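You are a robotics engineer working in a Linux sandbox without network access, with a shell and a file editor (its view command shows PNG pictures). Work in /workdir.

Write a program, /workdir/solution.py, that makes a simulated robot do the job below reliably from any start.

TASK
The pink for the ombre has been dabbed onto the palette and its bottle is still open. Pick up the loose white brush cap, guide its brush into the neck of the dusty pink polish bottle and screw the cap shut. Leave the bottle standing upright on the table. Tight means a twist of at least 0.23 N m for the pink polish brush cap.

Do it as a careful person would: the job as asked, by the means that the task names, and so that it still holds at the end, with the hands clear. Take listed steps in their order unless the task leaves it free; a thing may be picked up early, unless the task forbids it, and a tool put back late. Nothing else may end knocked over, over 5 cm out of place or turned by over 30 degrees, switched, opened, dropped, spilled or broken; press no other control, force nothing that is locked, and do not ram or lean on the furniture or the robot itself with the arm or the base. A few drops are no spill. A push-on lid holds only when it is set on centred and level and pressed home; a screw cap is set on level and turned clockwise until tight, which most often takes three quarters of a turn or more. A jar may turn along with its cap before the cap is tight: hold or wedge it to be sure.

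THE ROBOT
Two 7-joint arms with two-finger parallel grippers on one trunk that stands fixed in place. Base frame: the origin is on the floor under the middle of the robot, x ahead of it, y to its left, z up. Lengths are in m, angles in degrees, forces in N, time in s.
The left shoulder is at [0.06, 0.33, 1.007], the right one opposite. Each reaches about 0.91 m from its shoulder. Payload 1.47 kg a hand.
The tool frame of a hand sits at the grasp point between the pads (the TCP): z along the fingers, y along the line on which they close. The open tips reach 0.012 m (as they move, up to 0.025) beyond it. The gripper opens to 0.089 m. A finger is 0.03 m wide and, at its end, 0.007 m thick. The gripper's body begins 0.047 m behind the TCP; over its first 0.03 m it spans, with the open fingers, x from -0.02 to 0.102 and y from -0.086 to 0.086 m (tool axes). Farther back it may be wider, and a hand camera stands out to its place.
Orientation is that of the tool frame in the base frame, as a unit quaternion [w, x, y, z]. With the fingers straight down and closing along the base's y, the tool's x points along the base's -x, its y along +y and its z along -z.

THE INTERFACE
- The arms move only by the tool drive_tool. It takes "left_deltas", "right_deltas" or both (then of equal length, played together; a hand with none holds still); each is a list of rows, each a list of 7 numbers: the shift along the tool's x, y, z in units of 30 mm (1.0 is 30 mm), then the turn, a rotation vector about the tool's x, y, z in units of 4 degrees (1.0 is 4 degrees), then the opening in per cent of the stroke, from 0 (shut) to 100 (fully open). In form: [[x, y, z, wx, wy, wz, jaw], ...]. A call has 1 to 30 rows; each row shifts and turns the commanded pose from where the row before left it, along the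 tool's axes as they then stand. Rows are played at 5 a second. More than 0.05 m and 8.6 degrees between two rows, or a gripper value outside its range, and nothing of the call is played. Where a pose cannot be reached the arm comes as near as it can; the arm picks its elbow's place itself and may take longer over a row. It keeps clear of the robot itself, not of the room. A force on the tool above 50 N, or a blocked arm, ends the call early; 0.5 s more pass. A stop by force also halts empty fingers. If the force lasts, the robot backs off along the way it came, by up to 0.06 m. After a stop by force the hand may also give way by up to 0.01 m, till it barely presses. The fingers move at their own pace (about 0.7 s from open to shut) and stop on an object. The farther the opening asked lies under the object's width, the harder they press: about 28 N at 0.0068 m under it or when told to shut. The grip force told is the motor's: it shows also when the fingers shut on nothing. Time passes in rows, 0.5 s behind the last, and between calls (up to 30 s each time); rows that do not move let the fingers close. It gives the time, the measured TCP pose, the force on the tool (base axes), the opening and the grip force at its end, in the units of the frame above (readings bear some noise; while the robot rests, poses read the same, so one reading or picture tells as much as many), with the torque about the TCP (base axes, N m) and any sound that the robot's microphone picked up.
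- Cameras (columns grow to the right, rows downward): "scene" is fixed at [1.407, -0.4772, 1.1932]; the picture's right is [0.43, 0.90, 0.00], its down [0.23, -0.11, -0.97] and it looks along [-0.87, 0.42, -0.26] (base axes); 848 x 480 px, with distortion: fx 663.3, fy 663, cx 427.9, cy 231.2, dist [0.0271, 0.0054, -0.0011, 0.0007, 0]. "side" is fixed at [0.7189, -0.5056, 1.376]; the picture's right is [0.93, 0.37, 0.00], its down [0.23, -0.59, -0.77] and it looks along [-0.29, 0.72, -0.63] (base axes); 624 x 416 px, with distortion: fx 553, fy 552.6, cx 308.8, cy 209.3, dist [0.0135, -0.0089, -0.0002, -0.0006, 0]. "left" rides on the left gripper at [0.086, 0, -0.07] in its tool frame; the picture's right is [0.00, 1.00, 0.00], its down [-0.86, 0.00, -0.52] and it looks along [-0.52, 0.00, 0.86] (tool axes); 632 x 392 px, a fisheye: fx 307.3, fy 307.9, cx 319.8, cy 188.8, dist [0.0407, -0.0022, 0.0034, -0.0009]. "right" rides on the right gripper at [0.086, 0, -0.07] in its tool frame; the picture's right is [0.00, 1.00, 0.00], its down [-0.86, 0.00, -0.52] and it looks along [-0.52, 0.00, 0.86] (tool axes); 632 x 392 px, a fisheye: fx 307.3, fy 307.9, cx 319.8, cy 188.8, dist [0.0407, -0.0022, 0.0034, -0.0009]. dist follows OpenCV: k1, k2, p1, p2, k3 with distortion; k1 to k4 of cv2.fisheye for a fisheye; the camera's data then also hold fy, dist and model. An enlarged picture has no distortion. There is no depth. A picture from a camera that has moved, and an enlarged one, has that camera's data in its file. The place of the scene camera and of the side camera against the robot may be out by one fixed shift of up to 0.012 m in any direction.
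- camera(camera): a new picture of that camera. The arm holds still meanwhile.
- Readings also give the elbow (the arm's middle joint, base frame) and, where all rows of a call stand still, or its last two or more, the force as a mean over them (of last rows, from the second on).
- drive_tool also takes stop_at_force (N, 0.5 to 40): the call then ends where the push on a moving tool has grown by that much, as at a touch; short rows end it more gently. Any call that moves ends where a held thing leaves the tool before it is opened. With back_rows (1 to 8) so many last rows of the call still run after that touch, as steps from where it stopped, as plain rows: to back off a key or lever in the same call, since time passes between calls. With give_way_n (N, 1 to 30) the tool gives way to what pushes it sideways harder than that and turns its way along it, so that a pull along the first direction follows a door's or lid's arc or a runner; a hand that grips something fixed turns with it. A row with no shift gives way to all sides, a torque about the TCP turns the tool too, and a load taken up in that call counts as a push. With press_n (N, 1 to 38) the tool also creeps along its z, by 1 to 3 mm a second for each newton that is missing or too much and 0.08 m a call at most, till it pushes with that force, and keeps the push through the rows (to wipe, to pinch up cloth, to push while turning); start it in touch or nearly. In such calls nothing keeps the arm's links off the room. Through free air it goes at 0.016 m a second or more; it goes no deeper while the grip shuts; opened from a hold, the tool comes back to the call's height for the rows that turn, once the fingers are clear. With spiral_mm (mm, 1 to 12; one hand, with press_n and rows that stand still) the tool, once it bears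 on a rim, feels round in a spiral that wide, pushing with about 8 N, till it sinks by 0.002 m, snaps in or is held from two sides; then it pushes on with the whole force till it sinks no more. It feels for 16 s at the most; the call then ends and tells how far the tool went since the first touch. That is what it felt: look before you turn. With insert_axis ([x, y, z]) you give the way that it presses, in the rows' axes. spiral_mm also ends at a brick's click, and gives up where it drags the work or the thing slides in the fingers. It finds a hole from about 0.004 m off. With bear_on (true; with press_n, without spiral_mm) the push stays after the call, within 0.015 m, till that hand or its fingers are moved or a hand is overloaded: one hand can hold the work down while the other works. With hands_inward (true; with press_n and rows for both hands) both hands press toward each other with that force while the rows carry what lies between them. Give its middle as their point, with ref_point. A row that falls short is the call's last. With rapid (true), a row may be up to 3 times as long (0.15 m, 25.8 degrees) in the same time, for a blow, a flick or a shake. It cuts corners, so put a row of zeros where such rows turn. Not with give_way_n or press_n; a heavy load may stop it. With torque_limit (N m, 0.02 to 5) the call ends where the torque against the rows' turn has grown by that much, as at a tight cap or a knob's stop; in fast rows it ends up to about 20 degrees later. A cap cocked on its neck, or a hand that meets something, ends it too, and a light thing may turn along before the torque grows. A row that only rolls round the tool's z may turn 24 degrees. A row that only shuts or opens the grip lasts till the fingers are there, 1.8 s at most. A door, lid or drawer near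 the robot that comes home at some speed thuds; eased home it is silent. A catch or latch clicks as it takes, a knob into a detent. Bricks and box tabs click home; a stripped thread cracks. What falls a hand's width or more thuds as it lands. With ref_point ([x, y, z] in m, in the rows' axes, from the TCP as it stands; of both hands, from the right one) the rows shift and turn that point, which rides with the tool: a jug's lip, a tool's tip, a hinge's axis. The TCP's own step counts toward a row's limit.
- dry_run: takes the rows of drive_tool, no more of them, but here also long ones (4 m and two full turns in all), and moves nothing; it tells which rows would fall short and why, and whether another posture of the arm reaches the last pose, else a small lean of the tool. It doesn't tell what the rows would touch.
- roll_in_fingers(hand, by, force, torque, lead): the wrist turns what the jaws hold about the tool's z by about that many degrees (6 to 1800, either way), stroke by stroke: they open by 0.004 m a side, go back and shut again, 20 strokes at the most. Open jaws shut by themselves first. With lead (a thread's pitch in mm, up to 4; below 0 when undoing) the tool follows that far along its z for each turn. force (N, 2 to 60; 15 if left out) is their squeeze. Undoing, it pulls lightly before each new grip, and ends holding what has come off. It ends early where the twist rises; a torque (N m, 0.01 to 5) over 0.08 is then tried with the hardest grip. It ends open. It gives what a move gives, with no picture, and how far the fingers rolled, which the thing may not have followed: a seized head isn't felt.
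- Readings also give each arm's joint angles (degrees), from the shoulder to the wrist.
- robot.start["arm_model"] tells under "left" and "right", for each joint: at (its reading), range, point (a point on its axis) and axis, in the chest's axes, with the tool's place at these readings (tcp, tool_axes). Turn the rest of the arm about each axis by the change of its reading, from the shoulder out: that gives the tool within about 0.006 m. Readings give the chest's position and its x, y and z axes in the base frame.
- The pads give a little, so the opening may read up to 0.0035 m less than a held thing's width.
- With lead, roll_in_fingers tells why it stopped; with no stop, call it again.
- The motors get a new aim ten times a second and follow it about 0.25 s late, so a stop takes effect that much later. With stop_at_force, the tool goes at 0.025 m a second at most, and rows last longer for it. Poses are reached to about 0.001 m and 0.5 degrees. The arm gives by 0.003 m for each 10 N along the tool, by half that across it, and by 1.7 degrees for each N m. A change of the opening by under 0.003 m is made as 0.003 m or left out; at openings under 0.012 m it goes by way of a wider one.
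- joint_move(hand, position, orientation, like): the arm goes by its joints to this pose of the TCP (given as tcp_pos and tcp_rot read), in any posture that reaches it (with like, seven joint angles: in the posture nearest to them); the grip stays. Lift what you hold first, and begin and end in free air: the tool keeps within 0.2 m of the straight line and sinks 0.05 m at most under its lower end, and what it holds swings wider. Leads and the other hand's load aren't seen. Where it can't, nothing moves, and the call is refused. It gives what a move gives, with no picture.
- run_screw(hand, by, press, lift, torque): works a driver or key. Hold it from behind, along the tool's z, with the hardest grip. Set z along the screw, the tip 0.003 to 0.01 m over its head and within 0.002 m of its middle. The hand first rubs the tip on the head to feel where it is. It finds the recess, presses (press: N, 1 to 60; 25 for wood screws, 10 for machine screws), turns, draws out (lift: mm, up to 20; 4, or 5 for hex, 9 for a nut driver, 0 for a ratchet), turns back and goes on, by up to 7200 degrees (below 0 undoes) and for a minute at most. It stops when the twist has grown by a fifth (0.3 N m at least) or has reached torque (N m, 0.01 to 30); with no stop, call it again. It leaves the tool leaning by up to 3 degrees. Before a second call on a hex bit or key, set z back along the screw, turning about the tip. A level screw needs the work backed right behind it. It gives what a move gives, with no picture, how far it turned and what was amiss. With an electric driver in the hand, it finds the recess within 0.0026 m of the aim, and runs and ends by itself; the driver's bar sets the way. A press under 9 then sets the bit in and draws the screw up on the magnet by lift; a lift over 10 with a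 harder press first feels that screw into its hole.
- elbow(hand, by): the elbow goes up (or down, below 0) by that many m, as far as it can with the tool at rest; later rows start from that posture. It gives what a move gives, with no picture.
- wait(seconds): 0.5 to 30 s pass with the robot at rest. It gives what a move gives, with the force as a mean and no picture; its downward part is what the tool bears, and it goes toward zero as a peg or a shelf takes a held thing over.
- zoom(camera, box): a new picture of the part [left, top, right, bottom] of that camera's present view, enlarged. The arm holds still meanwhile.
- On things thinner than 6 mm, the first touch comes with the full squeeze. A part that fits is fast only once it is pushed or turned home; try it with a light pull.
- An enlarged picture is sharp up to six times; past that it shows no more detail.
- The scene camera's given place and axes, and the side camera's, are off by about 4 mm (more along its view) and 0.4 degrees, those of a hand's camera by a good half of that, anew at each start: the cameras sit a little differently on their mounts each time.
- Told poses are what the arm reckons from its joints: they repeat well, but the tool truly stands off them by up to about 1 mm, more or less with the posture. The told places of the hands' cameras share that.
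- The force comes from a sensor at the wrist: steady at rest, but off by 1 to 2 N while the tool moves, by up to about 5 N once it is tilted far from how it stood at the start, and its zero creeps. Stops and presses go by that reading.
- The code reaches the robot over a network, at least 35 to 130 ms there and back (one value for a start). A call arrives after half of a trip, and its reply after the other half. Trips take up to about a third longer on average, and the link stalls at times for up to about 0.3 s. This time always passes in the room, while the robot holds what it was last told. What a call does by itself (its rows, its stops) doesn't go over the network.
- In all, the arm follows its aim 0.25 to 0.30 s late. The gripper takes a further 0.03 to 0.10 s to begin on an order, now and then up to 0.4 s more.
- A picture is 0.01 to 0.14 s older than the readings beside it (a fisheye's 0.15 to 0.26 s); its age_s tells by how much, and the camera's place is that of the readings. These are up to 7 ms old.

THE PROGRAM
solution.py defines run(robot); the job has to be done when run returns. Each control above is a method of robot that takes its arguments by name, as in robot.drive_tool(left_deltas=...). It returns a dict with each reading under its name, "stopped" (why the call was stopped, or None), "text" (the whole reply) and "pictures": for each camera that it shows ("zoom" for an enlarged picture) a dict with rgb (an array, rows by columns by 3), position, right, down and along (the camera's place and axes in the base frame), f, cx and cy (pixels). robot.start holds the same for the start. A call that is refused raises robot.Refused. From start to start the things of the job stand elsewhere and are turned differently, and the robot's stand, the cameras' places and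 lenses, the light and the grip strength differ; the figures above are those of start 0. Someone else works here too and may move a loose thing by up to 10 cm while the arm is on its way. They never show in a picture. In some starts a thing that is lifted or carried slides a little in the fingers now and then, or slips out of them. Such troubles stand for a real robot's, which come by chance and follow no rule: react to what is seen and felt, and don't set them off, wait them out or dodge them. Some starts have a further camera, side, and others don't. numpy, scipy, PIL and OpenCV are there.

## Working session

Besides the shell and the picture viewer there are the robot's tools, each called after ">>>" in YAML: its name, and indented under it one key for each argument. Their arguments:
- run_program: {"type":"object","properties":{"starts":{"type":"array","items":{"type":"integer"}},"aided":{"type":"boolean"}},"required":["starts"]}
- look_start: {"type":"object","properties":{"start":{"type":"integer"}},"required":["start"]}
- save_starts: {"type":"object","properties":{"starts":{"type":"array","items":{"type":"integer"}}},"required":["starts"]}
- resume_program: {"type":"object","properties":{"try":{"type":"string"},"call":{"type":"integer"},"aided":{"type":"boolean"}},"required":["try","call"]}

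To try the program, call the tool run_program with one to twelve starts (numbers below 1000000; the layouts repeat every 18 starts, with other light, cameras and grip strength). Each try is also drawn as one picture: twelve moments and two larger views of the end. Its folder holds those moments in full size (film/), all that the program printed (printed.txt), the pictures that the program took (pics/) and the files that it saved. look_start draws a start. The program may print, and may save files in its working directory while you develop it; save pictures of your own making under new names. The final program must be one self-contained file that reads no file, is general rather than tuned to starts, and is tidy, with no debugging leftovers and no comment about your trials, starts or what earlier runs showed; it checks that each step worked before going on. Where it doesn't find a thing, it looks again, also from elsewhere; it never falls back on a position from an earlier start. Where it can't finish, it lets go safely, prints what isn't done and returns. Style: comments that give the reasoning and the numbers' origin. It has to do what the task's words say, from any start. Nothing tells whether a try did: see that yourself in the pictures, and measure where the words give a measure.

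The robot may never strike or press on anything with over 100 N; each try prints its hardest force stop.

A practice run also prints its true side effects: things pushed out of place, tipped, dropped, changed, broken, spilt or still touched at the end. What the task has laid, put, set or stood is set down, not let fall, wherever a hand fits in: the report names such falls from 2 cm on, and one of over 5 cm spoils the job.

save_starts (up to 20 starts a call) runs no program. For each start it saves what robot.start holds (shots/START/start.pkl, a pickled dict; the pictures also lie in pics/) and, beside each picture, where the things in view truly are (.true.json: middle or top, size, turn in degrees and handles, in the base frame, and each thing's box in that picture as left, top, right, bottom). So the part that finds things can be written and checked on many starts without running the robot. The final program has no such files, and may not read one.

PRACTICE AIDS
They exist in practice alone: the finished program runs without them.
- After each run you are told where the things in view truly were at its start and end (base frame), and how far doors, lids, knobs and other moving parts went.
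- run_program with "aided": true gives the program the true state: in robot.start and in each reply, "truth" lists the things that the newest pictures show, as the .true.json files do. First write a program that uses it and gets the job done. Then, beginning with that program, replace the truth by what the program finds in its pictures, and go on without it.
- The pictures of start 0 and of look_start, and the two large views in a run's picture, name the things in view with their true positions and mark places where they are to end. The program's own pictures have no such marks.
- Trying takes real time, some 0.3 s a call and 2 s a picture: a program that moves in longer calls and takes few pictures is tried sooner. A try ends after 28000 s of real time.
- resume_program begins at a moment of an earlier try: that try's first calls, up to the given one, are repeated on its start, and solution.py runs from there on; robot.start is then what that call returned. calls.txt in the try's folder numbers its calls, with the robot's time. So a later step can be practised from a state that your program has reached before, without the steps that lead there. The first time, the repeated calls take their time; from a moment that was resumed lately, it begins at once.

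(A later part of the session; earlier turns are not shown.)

```bash
cd /workdir && wc -l dev/main.py && sed -n 1,420p dev/main.py
```

```text
1156 dev/main.py
"""Screw the loose white brush cap onto the open pink polish bottle.

The left hand holds the bottle low on its body, standing on the table. The right
hand takes the lying cap at a slant, rolls half a turn so that the brush hangs
down, aims it with both hand cameras, sets the cap on and turns it in strokes
about the bottle's axis. The left wrist's sensor, which is at rest, reads the twist.

Lengths are in m, angles in degrees, forces in N, all in the base frame.
"""
from collections import namedtuple
from contextlib import suppress
from itertools import product

import cv2
import numpy as np
from scipy.optimize import least_squares, minimize
from scipy.spatial.transform import Rotation

UP = np.array([0.0, 0.0, 1.0])

# The things' shapes, measured in enlarged pictures.
BOTTLE_HEIGHT = 0.055
BOTTLE_WIDTH = 0.033
BOTTLE_PROFILE = ((0.001, 0.0145), (0.004, 0.0156), (0.029, 0.0156), (0.036, 0.0147),  # (height,
                  (0.039, 0.0135), (0.042, 0.0100), (0.044, 0.0058), (0.053, 0.0058))  # pink radius)
MOUTH_RADIUS = 0.0045
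CAP_RADIUS = 0.0118
CAP_TOP = 0.0675        # from the brush's tip to the cap's closed end
CAP_RIM = 0.0345        # from the brush's tip to the cap's rim
BRISTLES = 0.0137       # the pink end of the brush; a black ferrule of 7 mm follows it
TIP_RADIUS = 0.0015
RIM_HEIGHT = 0.0465     # of the cap's rim over the table, where the thread begins
CLOSED_RIM = 0.0432     # and where it ends
THREAD = 450            # the turn between the two
PITCH = (RIM_HEIGHT - CLOSED_RIM) * 360 / THREAD

# The gripper. Its fingers swing on links, so their tips advance as they shut.
STROKE = 0.089
HALF_FINGER = 0.015
FINGER_THICKNESS = 0.007
SHOULDERS = {"left": np.array([0.06, 0.33]), "right": np.array([0.06, -0.33])}

# A hand's attitude is a heading (where the fingers point, seen from above; 0 is ahead, 90 to
# the left) and a dip below the level. A slant is a heading less the bearing from the shoulder.
HOLD_SLANT, HOLD_DIP = -30, 25  # flat, yet the gripper's body clears the table
PICK_DIP, HANG_DIP = 40, 50     # a cap taken lying hangs straight down after half a roll
STROKE_FROM, STROKE_TO = 83, 35  # slants: beyond the first the arm is at its end, under the second
#                                  the wrist is nearly straight and the hands come close
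WORK_SPOT = np.array([0.63, 0.04])  # as far from the table's edge as both arms work well
# Place, heading and joint angles of an idle hand. From these postures no move of the job winds a
# joint to its end, not even the right hand's half roll; an arm may begin in any other.
PARKING = {"left": (np.array([0.56, 0.32, 0.97]), -60, [25, 0, -41, 128, 62, 57, -114]),
           "right": (np.array([0.56, -0.32, 0.97]), 90, [27, 25, -55, 104, 62, 97, -134])}

TIGHT = 0.23      # N m, from the task
SEAT_TWIST = 0.1  # four times the sensor's noise of 0.025; down to its seat the cap runs free
TWIST_AIM = 0.30  # three times that noise over TIGHT; from about 0.35 on the bottle turns in the pads


class Trouble(Exception):
    """A step did not work out; the text says which."""


class Slipped(Trouble):
    """What a hand held has left its fingers."""


# ---------------------------------------------------------------- geometry

def unit(vector):
    return vector / np.linalg.norm(vector)


def turned(axis, degrees):
    return Rotation.from_rotvec(np.asarray(axis) * np.radians(degrees)).as_matrix()


def level(heading):
    return np.array([np.cos(np.radians(heading)), np.sin(np.radians(heading)), 0.0])


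def heading_of(vector):
    return np.degrees(np.arctan2(vector[1], vector[0]))


def wrapped(degrees):
    return (degrees + 180) % 360 - 180


def flat_distance(a, b):
    return np.linalg.norm(a[:2] - b[:2])


def attitude(heading, dip, camera_up=True):
    """Tool axes (as columns) with the pads side by side and the camera above or below."""
    cos, sin = np.cos(np.radians(dip)), np.sin(np.radians(dip))
    z = level(heading) * cos - UP * sin
    x = (UP * cos + level(heading) * sin) * (1 if camera_up else -1)
    return np.column_stack([x, np.cross(z, x), z])


def tip_reach(opening):
    """How far the tips lie beyond the TCP: 12 mm when open, 25 mm when shut."""
    return np.sqrt(0.0547 ** 2 - (0.035 - (STROKE - opening) / 2) ** 2) - 0.030


def low_corner(opening):
    """The fingers' corner that is nearest the table while the camera is up (tool axes)."""
    return np.array([-HALF_FINGER, 0.0, tip_reach(opening)])


def circle(radius, count):
    angles = np.linspace(0, 2 * np.pi, count, endpoint=False)
    return radius * np.column_stack([np.cos(angles), np.sin(angles), np.zeros(count)])


def meeting_point(lines):
    """The point nearest to all (origin, direction) lines, and how far it misses them."""
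    across = [np.eye(3) - np.outer(d, d) for _, d in lines]
    point = np.linalg.solve(sum(across), sum(a @ o for a, (o, _) in zip(across, lines)))
    return point, max(np.linalg.norm(a @ (point - o)) for a, (o, _) in zip(across, lines))


BOTTLE_SKIN = np.vstack([circle(radius, 36) + height * UP for height, radius in BOTTLE_PROFILE])


# ---------------------------------------------------------------- pictures

class View:
    """A picture with its camera's model and its colours freed of the camera's cast."""

    def __init__(self, picture):
        self.position = np.asarray(picture["position"], float)
        self.axes = np.array([unit(np.asarray(picture[k], float)) for k in ("right", "down", "along")])
        self.focal = np.array([picture["f"], picture.get("fy", picture["f"])])
        self.centre = np.array([picture["cx"], picture["cy"]])
        self.dist = np.asarray(picture.get("dist", np.zeros(5)), float)
        self.fisheye = picture.get("model") == "fisheye"
        self.size = np.array(picture["rgb"].shape[1::-1])
        # Table, walls and robot are white or grey, so the brighter part of any picture is neutral.
        rgb = cv2.GaussianBlur(picture["rgb"].astype(np.float32), (0, 0), 0.8)
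        pixels = rgb[::4, ::4].reshape(-1, 3)
        unclipped = pixels[pixels.max(axis=1) < 250]
        pixels = unclipped if len(unclipped) > len(pixels) / 10 else pixels
        bright = pixels.min(axis=1)
        white = np.median(pixels[bright >= np.percentile(bright, 60)], axis=0)
        red, green, blue = np.moveaxis(rgb / np.maximum(white, 1), 2, 0)
        self.brightness = green
        # The polish reads 0.12 to 0.2 here, anything grey under 0.03. Its blue lies a little
        # over its green, which parts it from wood, brass and copper.
        self.redness = (red - green) / (red + green + 0.1)
        self.blueness = (blue - green) / (red + green + 0.1)

    def project(self, points):
        local = (np.atleast_2d(points) - self.position) @ self.axes.T
        if self.fisheye:
            radius = np.hypot(local[:, 0], local[:, 1]) + 1e-12
            angle = np.arctan2(radius, local[:, 2])
            flat = local[:, :2] * (angle * np.polyval([*self.dist[::-1], 1], angle ** 2) / radius)[:, None]
        else:
            flat = cv2.projectPoints(local, np.zeros(3), np.zeros(3), np.eye(3), self.dist)[0][:, 0]
        return self.centre + self.focal * flat

    def rays(self, pixels):
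        flat = (np.atleast_2d(pixels) - self.centre) / self.focal
        if self.fisheye:
            radius = angle = np.linalg.norm(flat, axis=1) + 1e-12
            for _ in range(10):
                angle = radius / np.polyval([*self.dist[::-1], 1], angle ** 2)
            local = np.column_stack([flat * (np.sin(angle) / radius)[:, None], np.cos(angle)])
        else:
            flat = cv2.undistortPoints(flat[:, None], np.eye(3), self.dist)[:, 0]
            local = np.column_stack([flat, np.ones(len(flat))])
        return (local / np.linalg.norm(local, axis=1, keepdims=True)) @ self.axes

    def on_plane(self, pixels, point, normal):
        rays = self.rays(pixels)
        return self.position + rays * ((point - self.position) @ normal / (rays @ normal))[:, None]

    def sample(self, image, points):
        """The image's values where these points appear; 0 outside of it."""
        at = self.project(points).astype(np.float32)
        return cv2.remap(image, at[None], None, cv2.INTER_LINEAR)[0]

    def pink_blobs(self, least=25):
        """The pixels of each pink patch, highlights filled in, that the frame doesn't cut."""
        mask = ((self.redness > 0.07) & (self.blueness > -0.01)).astype(np.uint8)
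        mask = cv2.morphologyEx(mask, cv2.MORPH_CLOSE, np.ones((3, 3), np.uint8))
        for outline in cv2.findContours(mask, cv2.RETR_EXTERNAL, cv2.CHAIN_APPROX_SIMPLE)[0]:
            corner, extent = np.reshape(cv2.boundingRect(outline), (2, 2))
            if cv2.contourArea(outline) < least or corner.min() < 1 or (corner + extent >= self.size).any():
                continue
            patch = np.zeros(extent[::-1], np.uint8)
            cv2.drawContours(patch, [outline - corner], -1, 1, cv2.FILLED)
            pixels = np.argwhere(patch)[:, ::-1] + corner
            if 0.085 < np.median(self.redness[pixels[:, 1], pixels[:, 0]]) < 0.26:  # redder: another polish
                yield pixels


def bottles_in(view):
    """The foot of each pink patch that has the upright bottle's shape, best match first.

    The patch's width gives the range and its upper end the height. Its lower end only serves
    as a check, since glass seen from above mirrors the table and loses its colour.
    """
    found = []
    for pixels in view.pink_blobs(least=60):
        rays = view.rays(pixels)
        ahead = unit(rays.mean(axis=0))
        side = unit(np.cross(ahead, UP))
        frame = np.array([side, np.cross(side, ahead)])
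        seen = rays @ frame.T / (rays @ ahead)[:, None]
        low, high = seen.min(axis=0), seen.max(axis=0)
        width = high[0] - low[0] + 0.5 / view.focal[0]
        distance, shift = 2 * BOTTLE_PROFILE[1][1] / width, np.zeros(2)
        if not 0.06 < distance < 2.0:
            continue
        for _ in range(5):
            foot = view.position + distance * (ahead + shift @ frame) - 0.03 * UP
            skin = foot + BOTTLE_SKIN - view.position
            model = skin @ frame.T / (skin @ ahead)[:, None]
            shift += [(low[0] + high[0] - model[:, 0].min() - model[:, 0].max()) / 2, high[1] - model[:, 1].max()]
            distance *= np.ptp(model[:, 0]) / width
        hull = cv2.convexHull(view.project(foot + BOTTLE_SKIN).astype(np.float32))
        filled = len(pixels) / cv2.contourArea(hull)
        tall = (high[1] - low[1]) / np.ptp(model[:, 1])
        body = np.vstack([foot + height * UP + across * side
                          for height in (0.024, 0.030, 0.036) for across in (-0.010, -0.005, 0, 0.005, 0.010)])
        pink = np.mean(view.sample(view.redness, body) > 0.07)
        in_reach = 0.3 < foot[0] < 1.0 and abs(foot[1]) < 0.55 and 0.55 < foot[2] < 0.95
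        if in_reach and 0.6 < filled < 1.1 and 0.7 < tall < 1.15 and pink > 0.75:
            found.append((abs(filled - 0.88) + abs(tall - 0.95), foot))
    return [foot for _, foot in sorted(found, key=lambda entry: entry[0])]


def bottle_in_any(views):
    """The bottle's foot by the most cameras that agree on it, or None."""
    middle = 0.03 * UP
    sightings = [(view, foot + middle) for view in views for foot in bottles_in(view)]
    best, votes = None, 0
    for view, point in sightings:
        lines = {view: (view.position, unit(point - view.position))}
        for other, guess in sightings:
            line = (other.position, unit(guess - other.position))
            if other in lines or abs(line[1] @ lines[view][1]) > 0.98:
                continue
            # The fixed cameras may be 12 mm out, and a range from a few pixels' width by a fifth.
            crossing, miss = meeting_point([lines[view], line])
            if miss < 0.015 and all(np.linalg.norm(crossing - p) < 0.2 * np.linalg.norm(p - v.position)
                                    for v, p in ((view, point), (other, guess))):
                lines[other] = line
        if len(lines) > votes:
            votes = len(lines)
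            best = (meeting_point(list(lines.values()))[0] if votes > 1 else point) - middle
    return best


def closed_bottles_in(view, table):
    """The foot of each pink patch that looks like the closed bottle, upright, from above.

    The cap may hide all of the pink but a crescent of the shoulder. Its notch is the cap's rim.
    """
    for pixels in view.pink_blobs(least=60):
        points = view.on_plane(pixels, (table + CLOSED_RIM) * UP, UP)
        away = level(heading_of(points.mean(axis=0) - view.position))
        side = np.cross(away, UP)
        middle = ((points @ side).min() + (points @ side).max()) / 2
        across, along = points @ side - middle, points @ away
        notch, *horns = (along[part].max(initial=-np.inf)
                         for part in (np.abs(across) < 0.002, across < -0.008, across > 0.008))
        if 0.024 < np.ptp(across) < 0.035 and 0.002 < min(horns) - notch < 0.02:
            yield middle * side + (notch + CAP_RADIUS) * away + table * UP


def mouth_in(view, foot):
    """The middle of the bottle's mouth, seen from above, or None if it does not lie open.

    The lip looks pink and the wall just inside of it grey, so the mouth is the level circle
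    of about the known size across which the redness falls most.
    """
    guess = foot + BOTTLE_HEIGHT * UP
    outer, inner = circle(MOUTH_RADIUS + 0.0002, 60), circle(MOUTH_RADIUS - 0.0002, 60)
    basis = np.array([[1.0, 0, 0], [0, 1.0, 0], unit(guess - view.position)]) / 1000

    def flatness(millimetres):
        middle = guess + np.asarray(millimetres) @ basis
        fall = view.sample(view.redness, middle + outer) - view.sample(view.redness, middle + inner)
        return -np.clip(fall, -0.1, 0.1).mean()

    steps = np.arange(-4.5, 4.6, 0.3)
    start = min(product(steps, steps, (-4, 0, 4)), key=flatness)
    simplex = start + np.vstack([np.zeros(3), np.diag([0.2, 0.2, 2.0])])
    fit = minimize(flatness, start, method="Nelder-Mead", options={"initial_simplex": simplex, "xatol": 0.01})
    return view.on_plane(view.project(guess + fit.x @ basis), guess, UP)[0] if fit.fun < -0.04 else None


def neck_in(view, foot):
    """A point of the neck's middle line, from a view from the side, or None.

    Only its bearing from the camera is measured; it is put at the range of the expected foot.
    """
    side = unit(np.cross(foot - view.position, UP))
    across, middles = np.arange(-0.012, 0.012, 0.0001), []
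    for height in np.arange(0.045, 0.057, 0.0005):
        pink = across[view.sample(view.redness, foot + height * UP + np.outer(across, side)) > 0.06]
        if len(pink) and 0.0108 < np.ptp(pink) < 0.0142:  # the neck's width, with and without its thread
            middles.append((pink.min() + pink.max()) / 2)
    return foot + 0.05 * UP + np.median(middles) * side if len(middles) >= 5 else None


def streaks_in(view, point, normal):
    """Each pink patch of the bristles' size in a plane: (middle, direction, its ends' distances)."""
    for pixels in view.pink_blobs():
        points = view.on_plane(pixels, point, normal)
        middle = points.mean(axis=0)
        directions = np.linalg.svd(points - middle, full_matrices=False)[2]
        along, across = ((points - middle) @ directions[:2].T).T
        if 0.7 * BRISTLES < np.ptp(along) < 1.4 * BRISTLES and np.ptp(across) < 0.45 * np.ptp(along):
            yield middle, directions[0], along.max()
            yield middle, -directions[0], -along.min()


def lying_cap_in(view, table):
    """The tip of the lying cap's brush and the way it points, or None.

    The white cap hardly shows on the white table. Its pink bristles do, and the black ferrule
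    behind them tells them from other pink things and tells which end is which.
    """
    best, most = None, 0.25  # the ferrule is darker than its surround by 0.3 to 0.7, shadows by under 0.2
    for middle, way, end in streaks_in(view, (table + CAP_RADIUS) * UP, UP):
        tip, side = middle + end * way, np.cross(way, UP)

        def shade(near, far, across):
            line = tip - np.outer(np.linspace(near, far, 6), way) + across * side
            return np.median(view.sample(view.brightness, line))

        # The ferrule is glossy, so its darkest line counts.
        ferrule = min(shade(0.0155, 0.0195, across) for across in np.linspace(-0.001, 0.001, 5))
        around = min(shade(0.0155, 0.0195, 0.004), shade(0.0155, 0.0195, -0.004), shade(0.024, 0.031, 0))
        body = tip - np.outer(np.linspace(CAP_RIM + 0.004, CAP_TOP - 0.004, 8), way)
        white = np.median(np.abs(view.sample(view.redness, body))) < 0.04 \
            and np.median(view.sample(view.brightness, body)) > 0.45
        contrast = 1 - ferrule / max(around, 0.01)
        if white and contrast > most:
            best, most = (tip, way), contrast
    return best


def held_brush_in(view, tip, way):
    """The brush near where it is expected: the middle of its round end and its direction, or None.

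    Both lie in a plane through the expected brush, so only their look from the camera counts.
    """
    normal = unit(np.cross(np.cross(way, tip - view.position), way))
    slant = abs(unit(tip - view.position) @ normal)  # seen aslant, the round end's outline reaches farther
    found = [(middle + (end - TIP_RADIUS / slant) * direction, direction)
             for middle, direction, end in streaks_in(view, tip, normal) if direction @ way > 0.8]
    found = [entry for entry in found if np.linalg.norm(entry[0] - tip) < 0.02]
    return min(found, key=lambda entry: np.linalg.norm(entry[0] - tip), default=None)


Look = namedtuple("Look", "position rotation left_eye left_brush right_eye right_brush neck")


def reckon(looks, mouth_seen, tip, way, table):
    """Fit the brush in the right hand (tool axes) and the mouth (base frame) to all looks.

    Each camera's place is out by some 2 mm, as much as the brush may miss by, so those errors
    are fitted too. Every term is divided by its likely error. Gives tip, way, mouth and misfit.
    """
    def sideways(point, eye, seen):
        return np.cross(point - eye, unit(seen))

    def misfits(x):
        end, direction, mouth, left_error, right_error = x[:3], unit(x[3:6]), x[6:9], x[9:12], x[12:15]
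        eye = looks[0].left_eye
        terms = [left_error / 0.003, right_error / 0.002, [(np.linalg.norm(x[3:6]) - 1) / 0.01],
                 (end - tip) / 0.02, (direction - way) / 0.3,
                 [end[1] / 0.001, direction[1] / 0.02],  # the pads hold the cap in their middle plane
                 [(mouth[2] - table - BOTTLE_HEIGHT) / 0.0015],
                 (mouth - mouth_seen) / 0.005,
                 sideways(mouth, eye + left_error, mouth_seen - eye) / 0.0001]
        for look, wobble in zip(looks, x[15:].reshape(-1, 3)):
            # The tool stands a little off its reading, differently in each posture. The aim
            # starts from the last one, so that one sets the frame.
            terms.append(wobble / (0.00005 if look is looks[-1] else 0.0004))
            point = look.position + wobble + look.rotation @ end
            right_eye = look.right_eye + wobble + look.rotation @ right_error
            for told, true, (seen, line) in ((look.left_eye, look.left_eye + left_error, look.left_brush),
                                             (look.right_eye, right_eye, look.right_brush)):
                terms.append(sideways(point, true, seen - told) / 0.0003)
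                terms.append([unit(np.cross(seen - told, line)) @ look.rotation @ direction / 0.008])
            if look.neck is not None:
                terms.append([unit(np.cross(look.neck - look.right_eye, UP)) @ (mouth - right_eye) / 0.0003])
        return np.concatenate(terms)

    start = np.concatenate([tip - TIP_RADIUS * way, way, mouth_seen, np.zeros(6 + 3 * len(looks))])
    fit = least_squares(misfits, start, x_scale=0.001)
    way = unit(fit.x[3:6])
    return fit.x[:3] + TIP_RADIUS * way, way, fit.x[6:9], np.abs(fit.fun).max()


# ---------------------------------------------------------------- the arms

class Arm:
    """One arm. Rows move the commanded pose, so that is kept here beside the measured one."""

    def __init__(self, robot, readings, side):
        self.robot, self.readings, self.side = robot, readings, side
        self.aim = self.pose
        self.opening = min(self.read("gripper_width"), STROKE)
        self.holding = False
        self.lens = View(robot.start["pictures"][side])
        position, rotation = self.pose
        self.mount = (self.lens.position - position) @ rotation, self.lens.axes @ rotation

    def read(self, name):
        value = self.readings[f"{self.side}_{name}"]
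        return np.array(value, float) if np.ndim(value) else value
```

```bash
cd /workdir && sed -n 420,800p dev/main.py
```

```text
    @property
    def pose(self):
        w, x, y, z = self.read("tcp_rot")
        return self.read("tcp_pos"), Rotation.from_quat([x, y, z, w]).as_matrix()

    @property
    def camera_down(self):
        return self.aim[1][2, 0] < -0.3

    def bearing(self, point):
        return heading_of(point[:2] - SHOULDERS[self.side])

    def rows(self, poses):
        """The argument whose rows lead from the commanded pose through these poses."""
        return {f"{self.side}_deltas": [
            [*map(float, (to - at) @ axes / 0.03),
             *map(float, Rotation.from_matrix(axes.T @ next_axes).as_rotvec(degrees=True) / 4),
             float(100 * self.opening / STROKE)]
            for (at, axes), (to, next_axes) in zip([self.aim, *poses], poses)]}

    def reaches(self, *poses):
        """Whether the poses are in reach with 12 mm to spare; a dry run lets 7 mm short pass."""
        farther = [(position + 0.012 * level(self.bearing(position)), rotation) for position, rotation in poses]
        return "every row is in reach" in self.robot.dry_run(**self.rows(farther))["text"]

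    def follow(self, poses, **options):
        """Drive through the poses. Gives why that ended early, or None."""
        for first in range(0, len(poses), 30):
            part = poses[first:first + 30]
            reply = self.robot.drive_tool(**self.rows(part), **options)
            self.readings.update(reply)
            self.aim = self.pose if reply["stopped"] else part[-1]
            if self.holding and self.read("gripper_width") < 0.012:  # half of the cap's width
                self.holding = False
                raise Slipped(f"the {self.side} hand lost what it held")
            if reply["stopped"]:
                return reply["stopped"]
        return None

    def line(self, position, rotation, step, turn):
        """Poses along the straight way to a pose, at most a step and a turn apart."""
        at, axes = self.aim
        spin = np.zeros(3) if rotation is None else Rotation.from_matrix(axes.T @ rotation).as_rotvec(degrees=True)
        count = int(max(np.linalg.norm(position - at) / step, np.linalg.norm(spin) / turn)) + 1
        return [(at + (position - at) * part, axes @ turned(spin, part)) for part in np.arange(1, count + 1) / count]

    def go(self, position, rotation=None, step=0.025, turn=7):
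        """Move through free air; anything but arriving is trouble."""
        rotation = self.aim[1] if rotation is None else rotation
        for attempt in range(3):
            # The second try only waits, as the arm lags where it has to swing its elbow. A miss
            # that lasts means that the commanded pose is not where it was thought to be.
            if attempt == 2:
                self.aim = self.pose
            stopped = self.follow(self.line(position, rotation, step, turn))
            if stopped:
                raise Trouble(f"the {self.side} hand was stopped on its way ({stopped})")
            if np.linalg.norm(self.pose[0] - position) < 0.004:
                return
        if np.linalg.norm(self.pose[0] - position) > 0.015:
            raise Trouble(f"the {self.side} hand did not get to {np.round(position, 3)}")

    def travel(self, position, rotation, posture):
        """Move by the joints into a posture. The way is not straight, so this is for high up only."""
        x, y, z, w = map(float, Rotation.from_matrix(rotation).as_quat())
        with suppress(self.robot.Refused):  # the straight way is then tried
            self.readings.update(self.robot.joint_move(hand=self.side, position=[*map(float, position)],
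                                                       orientation=[w, x, y, z], like=posture))
            self.rest()
        self.go(position, rotation)

    def shift(self, by, step=0.025):
        self.go(self.aim[0] + by, step=step)

    def feel(self, position, force=4, step=0.004):
        """Move slowly till something is touched; tells whether it was."""
        return bool(self.follow(self.line(position, None, step, turn=2), stop_at_force=force))

    def settle(self, position):
        """Poses are reached to a millimetre but read to a tenth, so correct by the reading."""
        for _ in range(3):
            error = position - self.pose[0]
            if np.linalg.norm(error) < 0.0004:
                break
            self.shift(0.7 * error)

    def swing(self, pivot, degrees, rise=0.0, turn=4):
        """Turn the hand about the upright line through a point."""
        at, axes = self.aim
        count = int(np.ceil(abs(degrees) / turn))
        spins = [(turned(UP, degrees * part), rise * part) for part in np.arange(1, count + 1) / count]
        stopped = self.follow([(pivot + spin @ (at - pivot) + lift * UP, spin @ axes) for spin, lift in spins])
        if stopped:
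            raise Trouble(f"the {self.side} hand could not turn ({stopped})")

    def open(self, opening):
        """Open the fingers. A hold on a fixed thing shifts the commanded pose, so that is taken anew."""
        self.opening, self.holding = opening, False
        self.follow([self.aim])
        self.rest()

    def shut(self, width):
        """Shut the fingers; tells whether they came to rest on a thing of that width."""
        self.opening = 0.0
        self.follow([self.aim])
        self.follow([self.aim] * 2)
        self.holding = abs(self.read("gripper_width") - width) < 0.0045
        return self.holding

    def rest(self):
        """Stand still in free air, where the measured pose is the commanded one, and take that anew."""
        self.follow([self.aim])
        self.aim = self.pose

    def twist_about(self, pivot):
        """The moment on the tool about the upright line through a point."""
        return (self.read("moment") + np.cross(self.pose[0] - pivot, self.read("ft_force")))[2]

    def pixel_of(self, point):
        position, rotation = self.pose
        self.lens.position, self.lens.axes = position + rotation @ self.mount[0], self.mount[1] @ rotation.T
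        return self.lens.project(point)[0]

    def zoom(self, middle, half):
        """An enlarged square of the camera's view, kept inside of its frame."""
        half = int(min(half, self.lens.size[1] / 2 - 1))
        x, y = (int(v) for v in np.clip(middle, half, self.lens.size - half - 1))
        reply = self.robot.zoom(camera=self.side, box=[x - half, y - half, x + half, y + half])
        return View(reply["pictures"]["zoom"])

    def look_at(self, point, radius):
        """An enlarged picture of what lies within a radius of the point."""
        middle = self.pixel_of(point)
        half = self.lens.focal[0] * np.arctan(radius / np.linalg.norm(point - self.lens.position))
        return self.zoom(middle, max(half, 50))  # 50: six times, the sharpest

    def scan(self, first):
        """The camera's whole view in enlarged, overlapping squares, from those near a point on."""
        start = self.pixel_of(first)
        middles = [self.lens.size * part for part in product((0.18, 0.39, 0.61, 0.82), (0.3, 0.7))]
        for middle in [start, *sorted(middles, key=lambda middle: np.linalg.norm(middle - start))]:
            yield self.zoom(middle, 115)


# ---------------------------------------------------------------- the job

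# How the lying cap is taken. Sense 1: its brush points ahead of the hand. Lean: a turn of the hand
# about the cap's axis. Skew: its heading less that axis's; the shutting pads turn the cap in line.
Grasp = namedtuple("Grasp", "arm heading dip sense lean skew", defaults=(1, 0, 0))


class Job:
    # The bottle's axis crosses the left fingers' middle line 11 mm behind their tips and 21 mm
    # over the table: the pads span the body, and stay under the right hand's fingers.
    HOLD_POINT = np.array([0.0, 0.0, tip_reach(0.032) - 0.011])
    HOLD_HEIGHT = 0.021
    HOLD_OPENING = 0.06
    CAP_OPENING = 0.036  # 6 mm a side: a finger fits between the cap and what lies next to it
    CAP_GRIP = CAP_TOP - 0.012  # from the brush's tip to the middle of the pads' touch

    def __init__(self, robot):
        self.robot = robot
        self.readings = dict(robot.start)
        self.left, self.right = Arm(robot, self.readings, "left"), Arm(robot, self.readings, "right")
        self.foot = None            # where the bottle stands
        self.table = None           # the height of its top, once that has been touched
        self.cap = None             # the lying cap as last seen: its brush's tip and the way that points
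        self.cap_hint = None        # where it left the fingers
        self.brush = None           # tip and way of the held brush, in the right tool's axes
        self.on_neck = False        # the right hand is at the cap, whose brush is in the bottle
        self.screwed = 0            # by how much it has been turned
        self.capped = False         # the cap is on and tight

    # ---- the bottle

    def hold_heading(self, foot):
        return self.left.bearing(foot) + HOLD_SLANT

    def hold_pose(self, foot, back=0.0, above=0.0):
        heading = self.hold_heading(foot)
        rotation = attitude(heading, HOLD_DIP)
        point = foot + (self.HOLD_HEIGHT + above) * UP - back * level(heading)
        return point - rotation @ self.HOLD_POINT, rotation

    def foot_in_hand(self):
        position, rotation = self.left.pose
        return np.append((position + rotation @ self.HOLD_POINT)[:2], self.table)

    def work_place(self):
        """The bottle is closed where it stands if both arms have all their moves there."""
        handy = (flat_distance(self.foot, SHOULDERS["right"]) < 0.70
                 and flat_distance(self.foot, SHOULDERS["left"]) < 0.76 and self.foot[1] > -0.1)
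        return self.foot if handy else np.append(WORK_SPOT, self.table)

    def see_bottle(self, radius):
        """Look at the bottle's place with the left camera; gives the foot seen there, or None."""
        view = self.left.look_at(self.foot + 0.035 * UP, radius)
        feet = closed_bottles_in(view, self.table) if self.capped else bottles_in(view)
        if self.table is not None:  # its height gives a better range than the bottle's width
            feet = [view.on_plane(view.project(foot + 0.04 * UP), (self.table + 0.04) * UP, UP)[0] - 0.04 * UP
                    for foot in feet]
        return min(feet, key=lambda seen: np.linalg.norm(seen - self.foot), default=None)

    def search_bottle(self):
        """Look with every camera, and with the left hand's from further places."""
        for heading in (None, -45, -80, -15):
            if heading is not None:
                self.left.go(np.array([0.45, 0.2, 1.0]), attitude(heading, 30))
            foot = bottle_in_any([View(self.robot.camera(camera=name)["pictures"][name])
                                  for name in self.robot.start["pictures"]])
            if foot is not None:
                return foot if self.table is None else np.append(foot[:2], self.table)
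        raise Trouble("the pink bottle was not found")

    def take_bottle(self):
        """Close the left hand on the standing bottle. Every stage looks anew, as it may be moved."""
        left = self.left
        self.park(self.right)
        for back in (0.0, 0.05) * 4:  # a finger may land on the lying cap; coming from behind, it pushes that aside
            if self.foot is None:
                self.foot = self.search_bottle()
            left.opening = self.HOLD_OPENING
            left.go(*self.hold_pose(self.foot, back=0.09, above=0.13))
            seen = self.see_bottle(0.13)
            if seen is None:
                self.foot = self.search_bottle()
                continue
            self.foot = seen
            left.go(*self.hold_pose(self.foot, back=0.02, above=0.065))
            seen = self.see_bottle(0.045)
            if seen is not None and np.linalg.norm(seen - self.foot) < 0.025 and self.straddle(seen, back):
                return
            left.shift(0.07 * UP)
        raise Trouble("the left hand did not get hold of the bottle")

    def straddle(self, foot, back):
        """Lower the open fingers beside or behind the bottle till they touch the table, then take it."""
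        left = self.left
        left.go(*self.hold_pose(foot, back, above=0.06))
        touched = left.feel(self.hold_pose(foot, back, above=-0.025)[0])
        position, rotation = left.pose
        table = (position + rotation @ low_corner(self.HOLD_OPENING))[2]
        # Mirroring glass looks slim, so the foot is seen up to 15 mm too low; the lying cap is 24 mm high.
        if not touched or abs(table - foot[2]) > 0.02:
            return False
        self.foot, self.table = np.append(foot[:2], table), table
        left.go(*self.hold_pose(self.foot, back))
        if back and left.feel(self.hold_pose(self.foot)[0]):
            return False
        return self.close_on_bottle()

    def close_on_bottle(self):
        """With the bottle between the open fingers: centre them on it, shut them and check the width."""
        foot = self.see_bottle(0.04)
        if foot is None or np.linalg.norm(foot - self.foot) > 0.015:
            return False
        self.left.go(*self.hold_pose(foot), step=0.004)
        if self.left.shut(BOTTLE_WIDTH):
            self.foot = self.foot_in_hand()
        else:
            self.left.open(self.HOLD_OPENING)
        return self.left.holding

    def carry_bottle(self, place):
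        """Carry the held bottle upright and low to a place, stand it there and open the fingers."""
        left = self.left
        try:
            left.shift(0.012 * UP, step=0.004)  # over the flat things on the table
            left.go(*self.hold_pose(np.append(place[:2], self.table), above=0.012), step=0.012, turn=3)
            left.feel(left.aim[0] - 0.02 * UP, step=0.002)
        except Slipped:
            pass  # it now stands by the fingers, short of the place
        left.open(self.HOLD_OPENING)
        self.foot = self.foot_in_hand()

    def hold_bottle(self, place=None):
        """Have the left hand hold the bottle at a place, by default where it can be worked on."""
        for _ in range(4):
            if not self.left.holding:
                self.take_bottle()
            goal = self.work_place() if place is None else place
            if flat_distance(self.foot, goal) < 0.025:
                return
            self.carry_bottle(goal)  # letting go stands it flat, however it has slid in the fingers
            if not self.close_on_bottle():
                self.leave_bottle()
        raise Trouble("the bottle could not be carried")

    def leave_bottle(self):
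        """Let go and draw the left hand back to where its camera overlooks the bottle."""
        left = self.left
        if left.pose[0][2] < self.table + 0.1:
            left.open(self.HOLD_OPENING)
            left.shift(0.02 * UP - 0.05 * level(self.hold_heading(self.foot)), step=0.01)
            left.go(*self.hold_pose(self.foot, back=0.16, above=0.16))

    def find_mouth(self):
        return mouth_in(self.left.look_at(self.foot + BOTTLE_HEIGHT * UP, 0.016), self.foot)

    # ---- the lying cap

    def park(self, arm):
        """Put a hand on its own side, camera up, high over all that stands on the table."""
        place, heading, posture = PARKING[arm.side]
        arm.opening = self.CAP_OPENING
        at = arm.aim[0]
        if at[2] < place[2] - 0.03:  # up, and toward the shoulder, where the arm is sure to reach
            back = np.clip(flat_distance(at, SHOULDERS[arm.side]) - 0.55, 0, 0.1)
            arm.go(np.append(at[:2], place[2]) - back * level(arm.bearing(at)))
        arm.travel(place, attitude(heading, PICK_DIP), posture)

    def lookouts(self):
        """Go from one viewpoint to the next, giving the arm whose camera is there."""
        left, right = self.left, self.right
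        self.park(right)
        yield right
        yield left
        for heading in (90, 45):
            right.go(self.foot - 0.16 * level(heading) + 0.17 * UP, attitude(heading, PICK_DIP))
            yield right
        self.park(right)
        self.leave_bottle()  # the cap may lie under that hand
        yield left
        self.park(left)
        yield left
        for place, heading in (([0.55, -0.1, 0.97], 70), ([0.5, -0.5, 0.97], 60), ([0.5, -0.25, 0.97], 10)):
            right.go(np.array(place), attitude(heading, PICK_DIP))
            yield right

    def search_cap(self):
        first = np.append(WORK_SPOT + [0.05, -0.2], self.table) if self.cap_hint is None else self.cap_hint
        for arm in self.lookouts():
            for view in arm.scan(first):
                cap = lying_cap_in(view, self.table)
                if cap is not None:
                    return cap
        raise Trouble("the brush cap was not found")

    def cap_middle(self):
        return self.cap[0] - self.CAP_GRIP * self.cap[1]

    def grasp_pose(self, middle, heading, dip, lean=0.0, above=0.0):
        """The pads' low corners go 2 mm over the table; the steeper the hand, the farther back they lie."""
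        tilt = turned(level(heading), lean)
        rotation = tilt @ attitude(heading, dip)
        depth = CAP_RADIUS - 0.002 - (self.CAP_OPENING / 2 + FINGER_THICKNESS) * abs(np.sin(np.radians(lean)))
        corner = (np.append(middle[:2], self.table + CAP_RADIUS + above) - depth * tilt @ UP
                  - HALF_FINGER * (dip - 45) / 45 * level(heading))
        return corner - rotation @ low_corner(2 * CAP_RADIUS), rotation

    def grab_cap(self, grasp):
        """Take the lying cap, looking twice on the way down. Tells whether the hand holds it."""
        arm = grasp.arm

        def pose(above):
            return self.grasp_pose(self.cap_middle(), heading_of(grasp.sense * self.cap[1]) + grasp.skew,
                                   grasp.dip, grasp.lean, above)

        arm.opening = self.CAP_OPENING + 2 * HALF_FINGER * abs(np.sin(np.radians(grasp.skew)))
        for above, radius, allowed in ((0.09, 0.08, 0.03), (0.04, 0.045, 0.008)):
            arm.go(*pose(above))
            (tip, way), self.cap_hint = self.cap, self.cap_middle()
            self.cap = lying_cap_in(arm.look_at(tip - 0.03 * way, radius), self.table)
            if self.cap is None or np.linalg.norm(self.cap[0] - tip) > allowed or self.cap[1] @ way < 0.95:
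                arm.shift((0.1 - above) * UP)
                return False
        arm.go(*pose(0.03))
        arm.feel(pose(0)[0])
        if np.linalg.norm(arm.pose[0] - pose(0)[0]) < 0.005 and arm.shut(2 * CAP_RADIUS):
            return True
        arm.open(self.CAP_OPENING)
        arm.shift(0.1 * UP)
        return False

    def hanging_grasp(self):
        """The right hand's grasp from which the brush can be hung, clear of the left hand, or None."""
        middle, heading = self.cap_middle(), heading_of(self.cap[1])
        if (50 < heading < 125 and middle[1] < self.work_place()[1] - 0.055 and flat_distance(middle, self.foot) > 0.09
                and self.right.reaches(*(self.grasp_pose(middle, heading, PICK_DIP, above=h) for h in (0.09, 0)))):
            return Grasp(self.right, heading, PICK_DIP)
```

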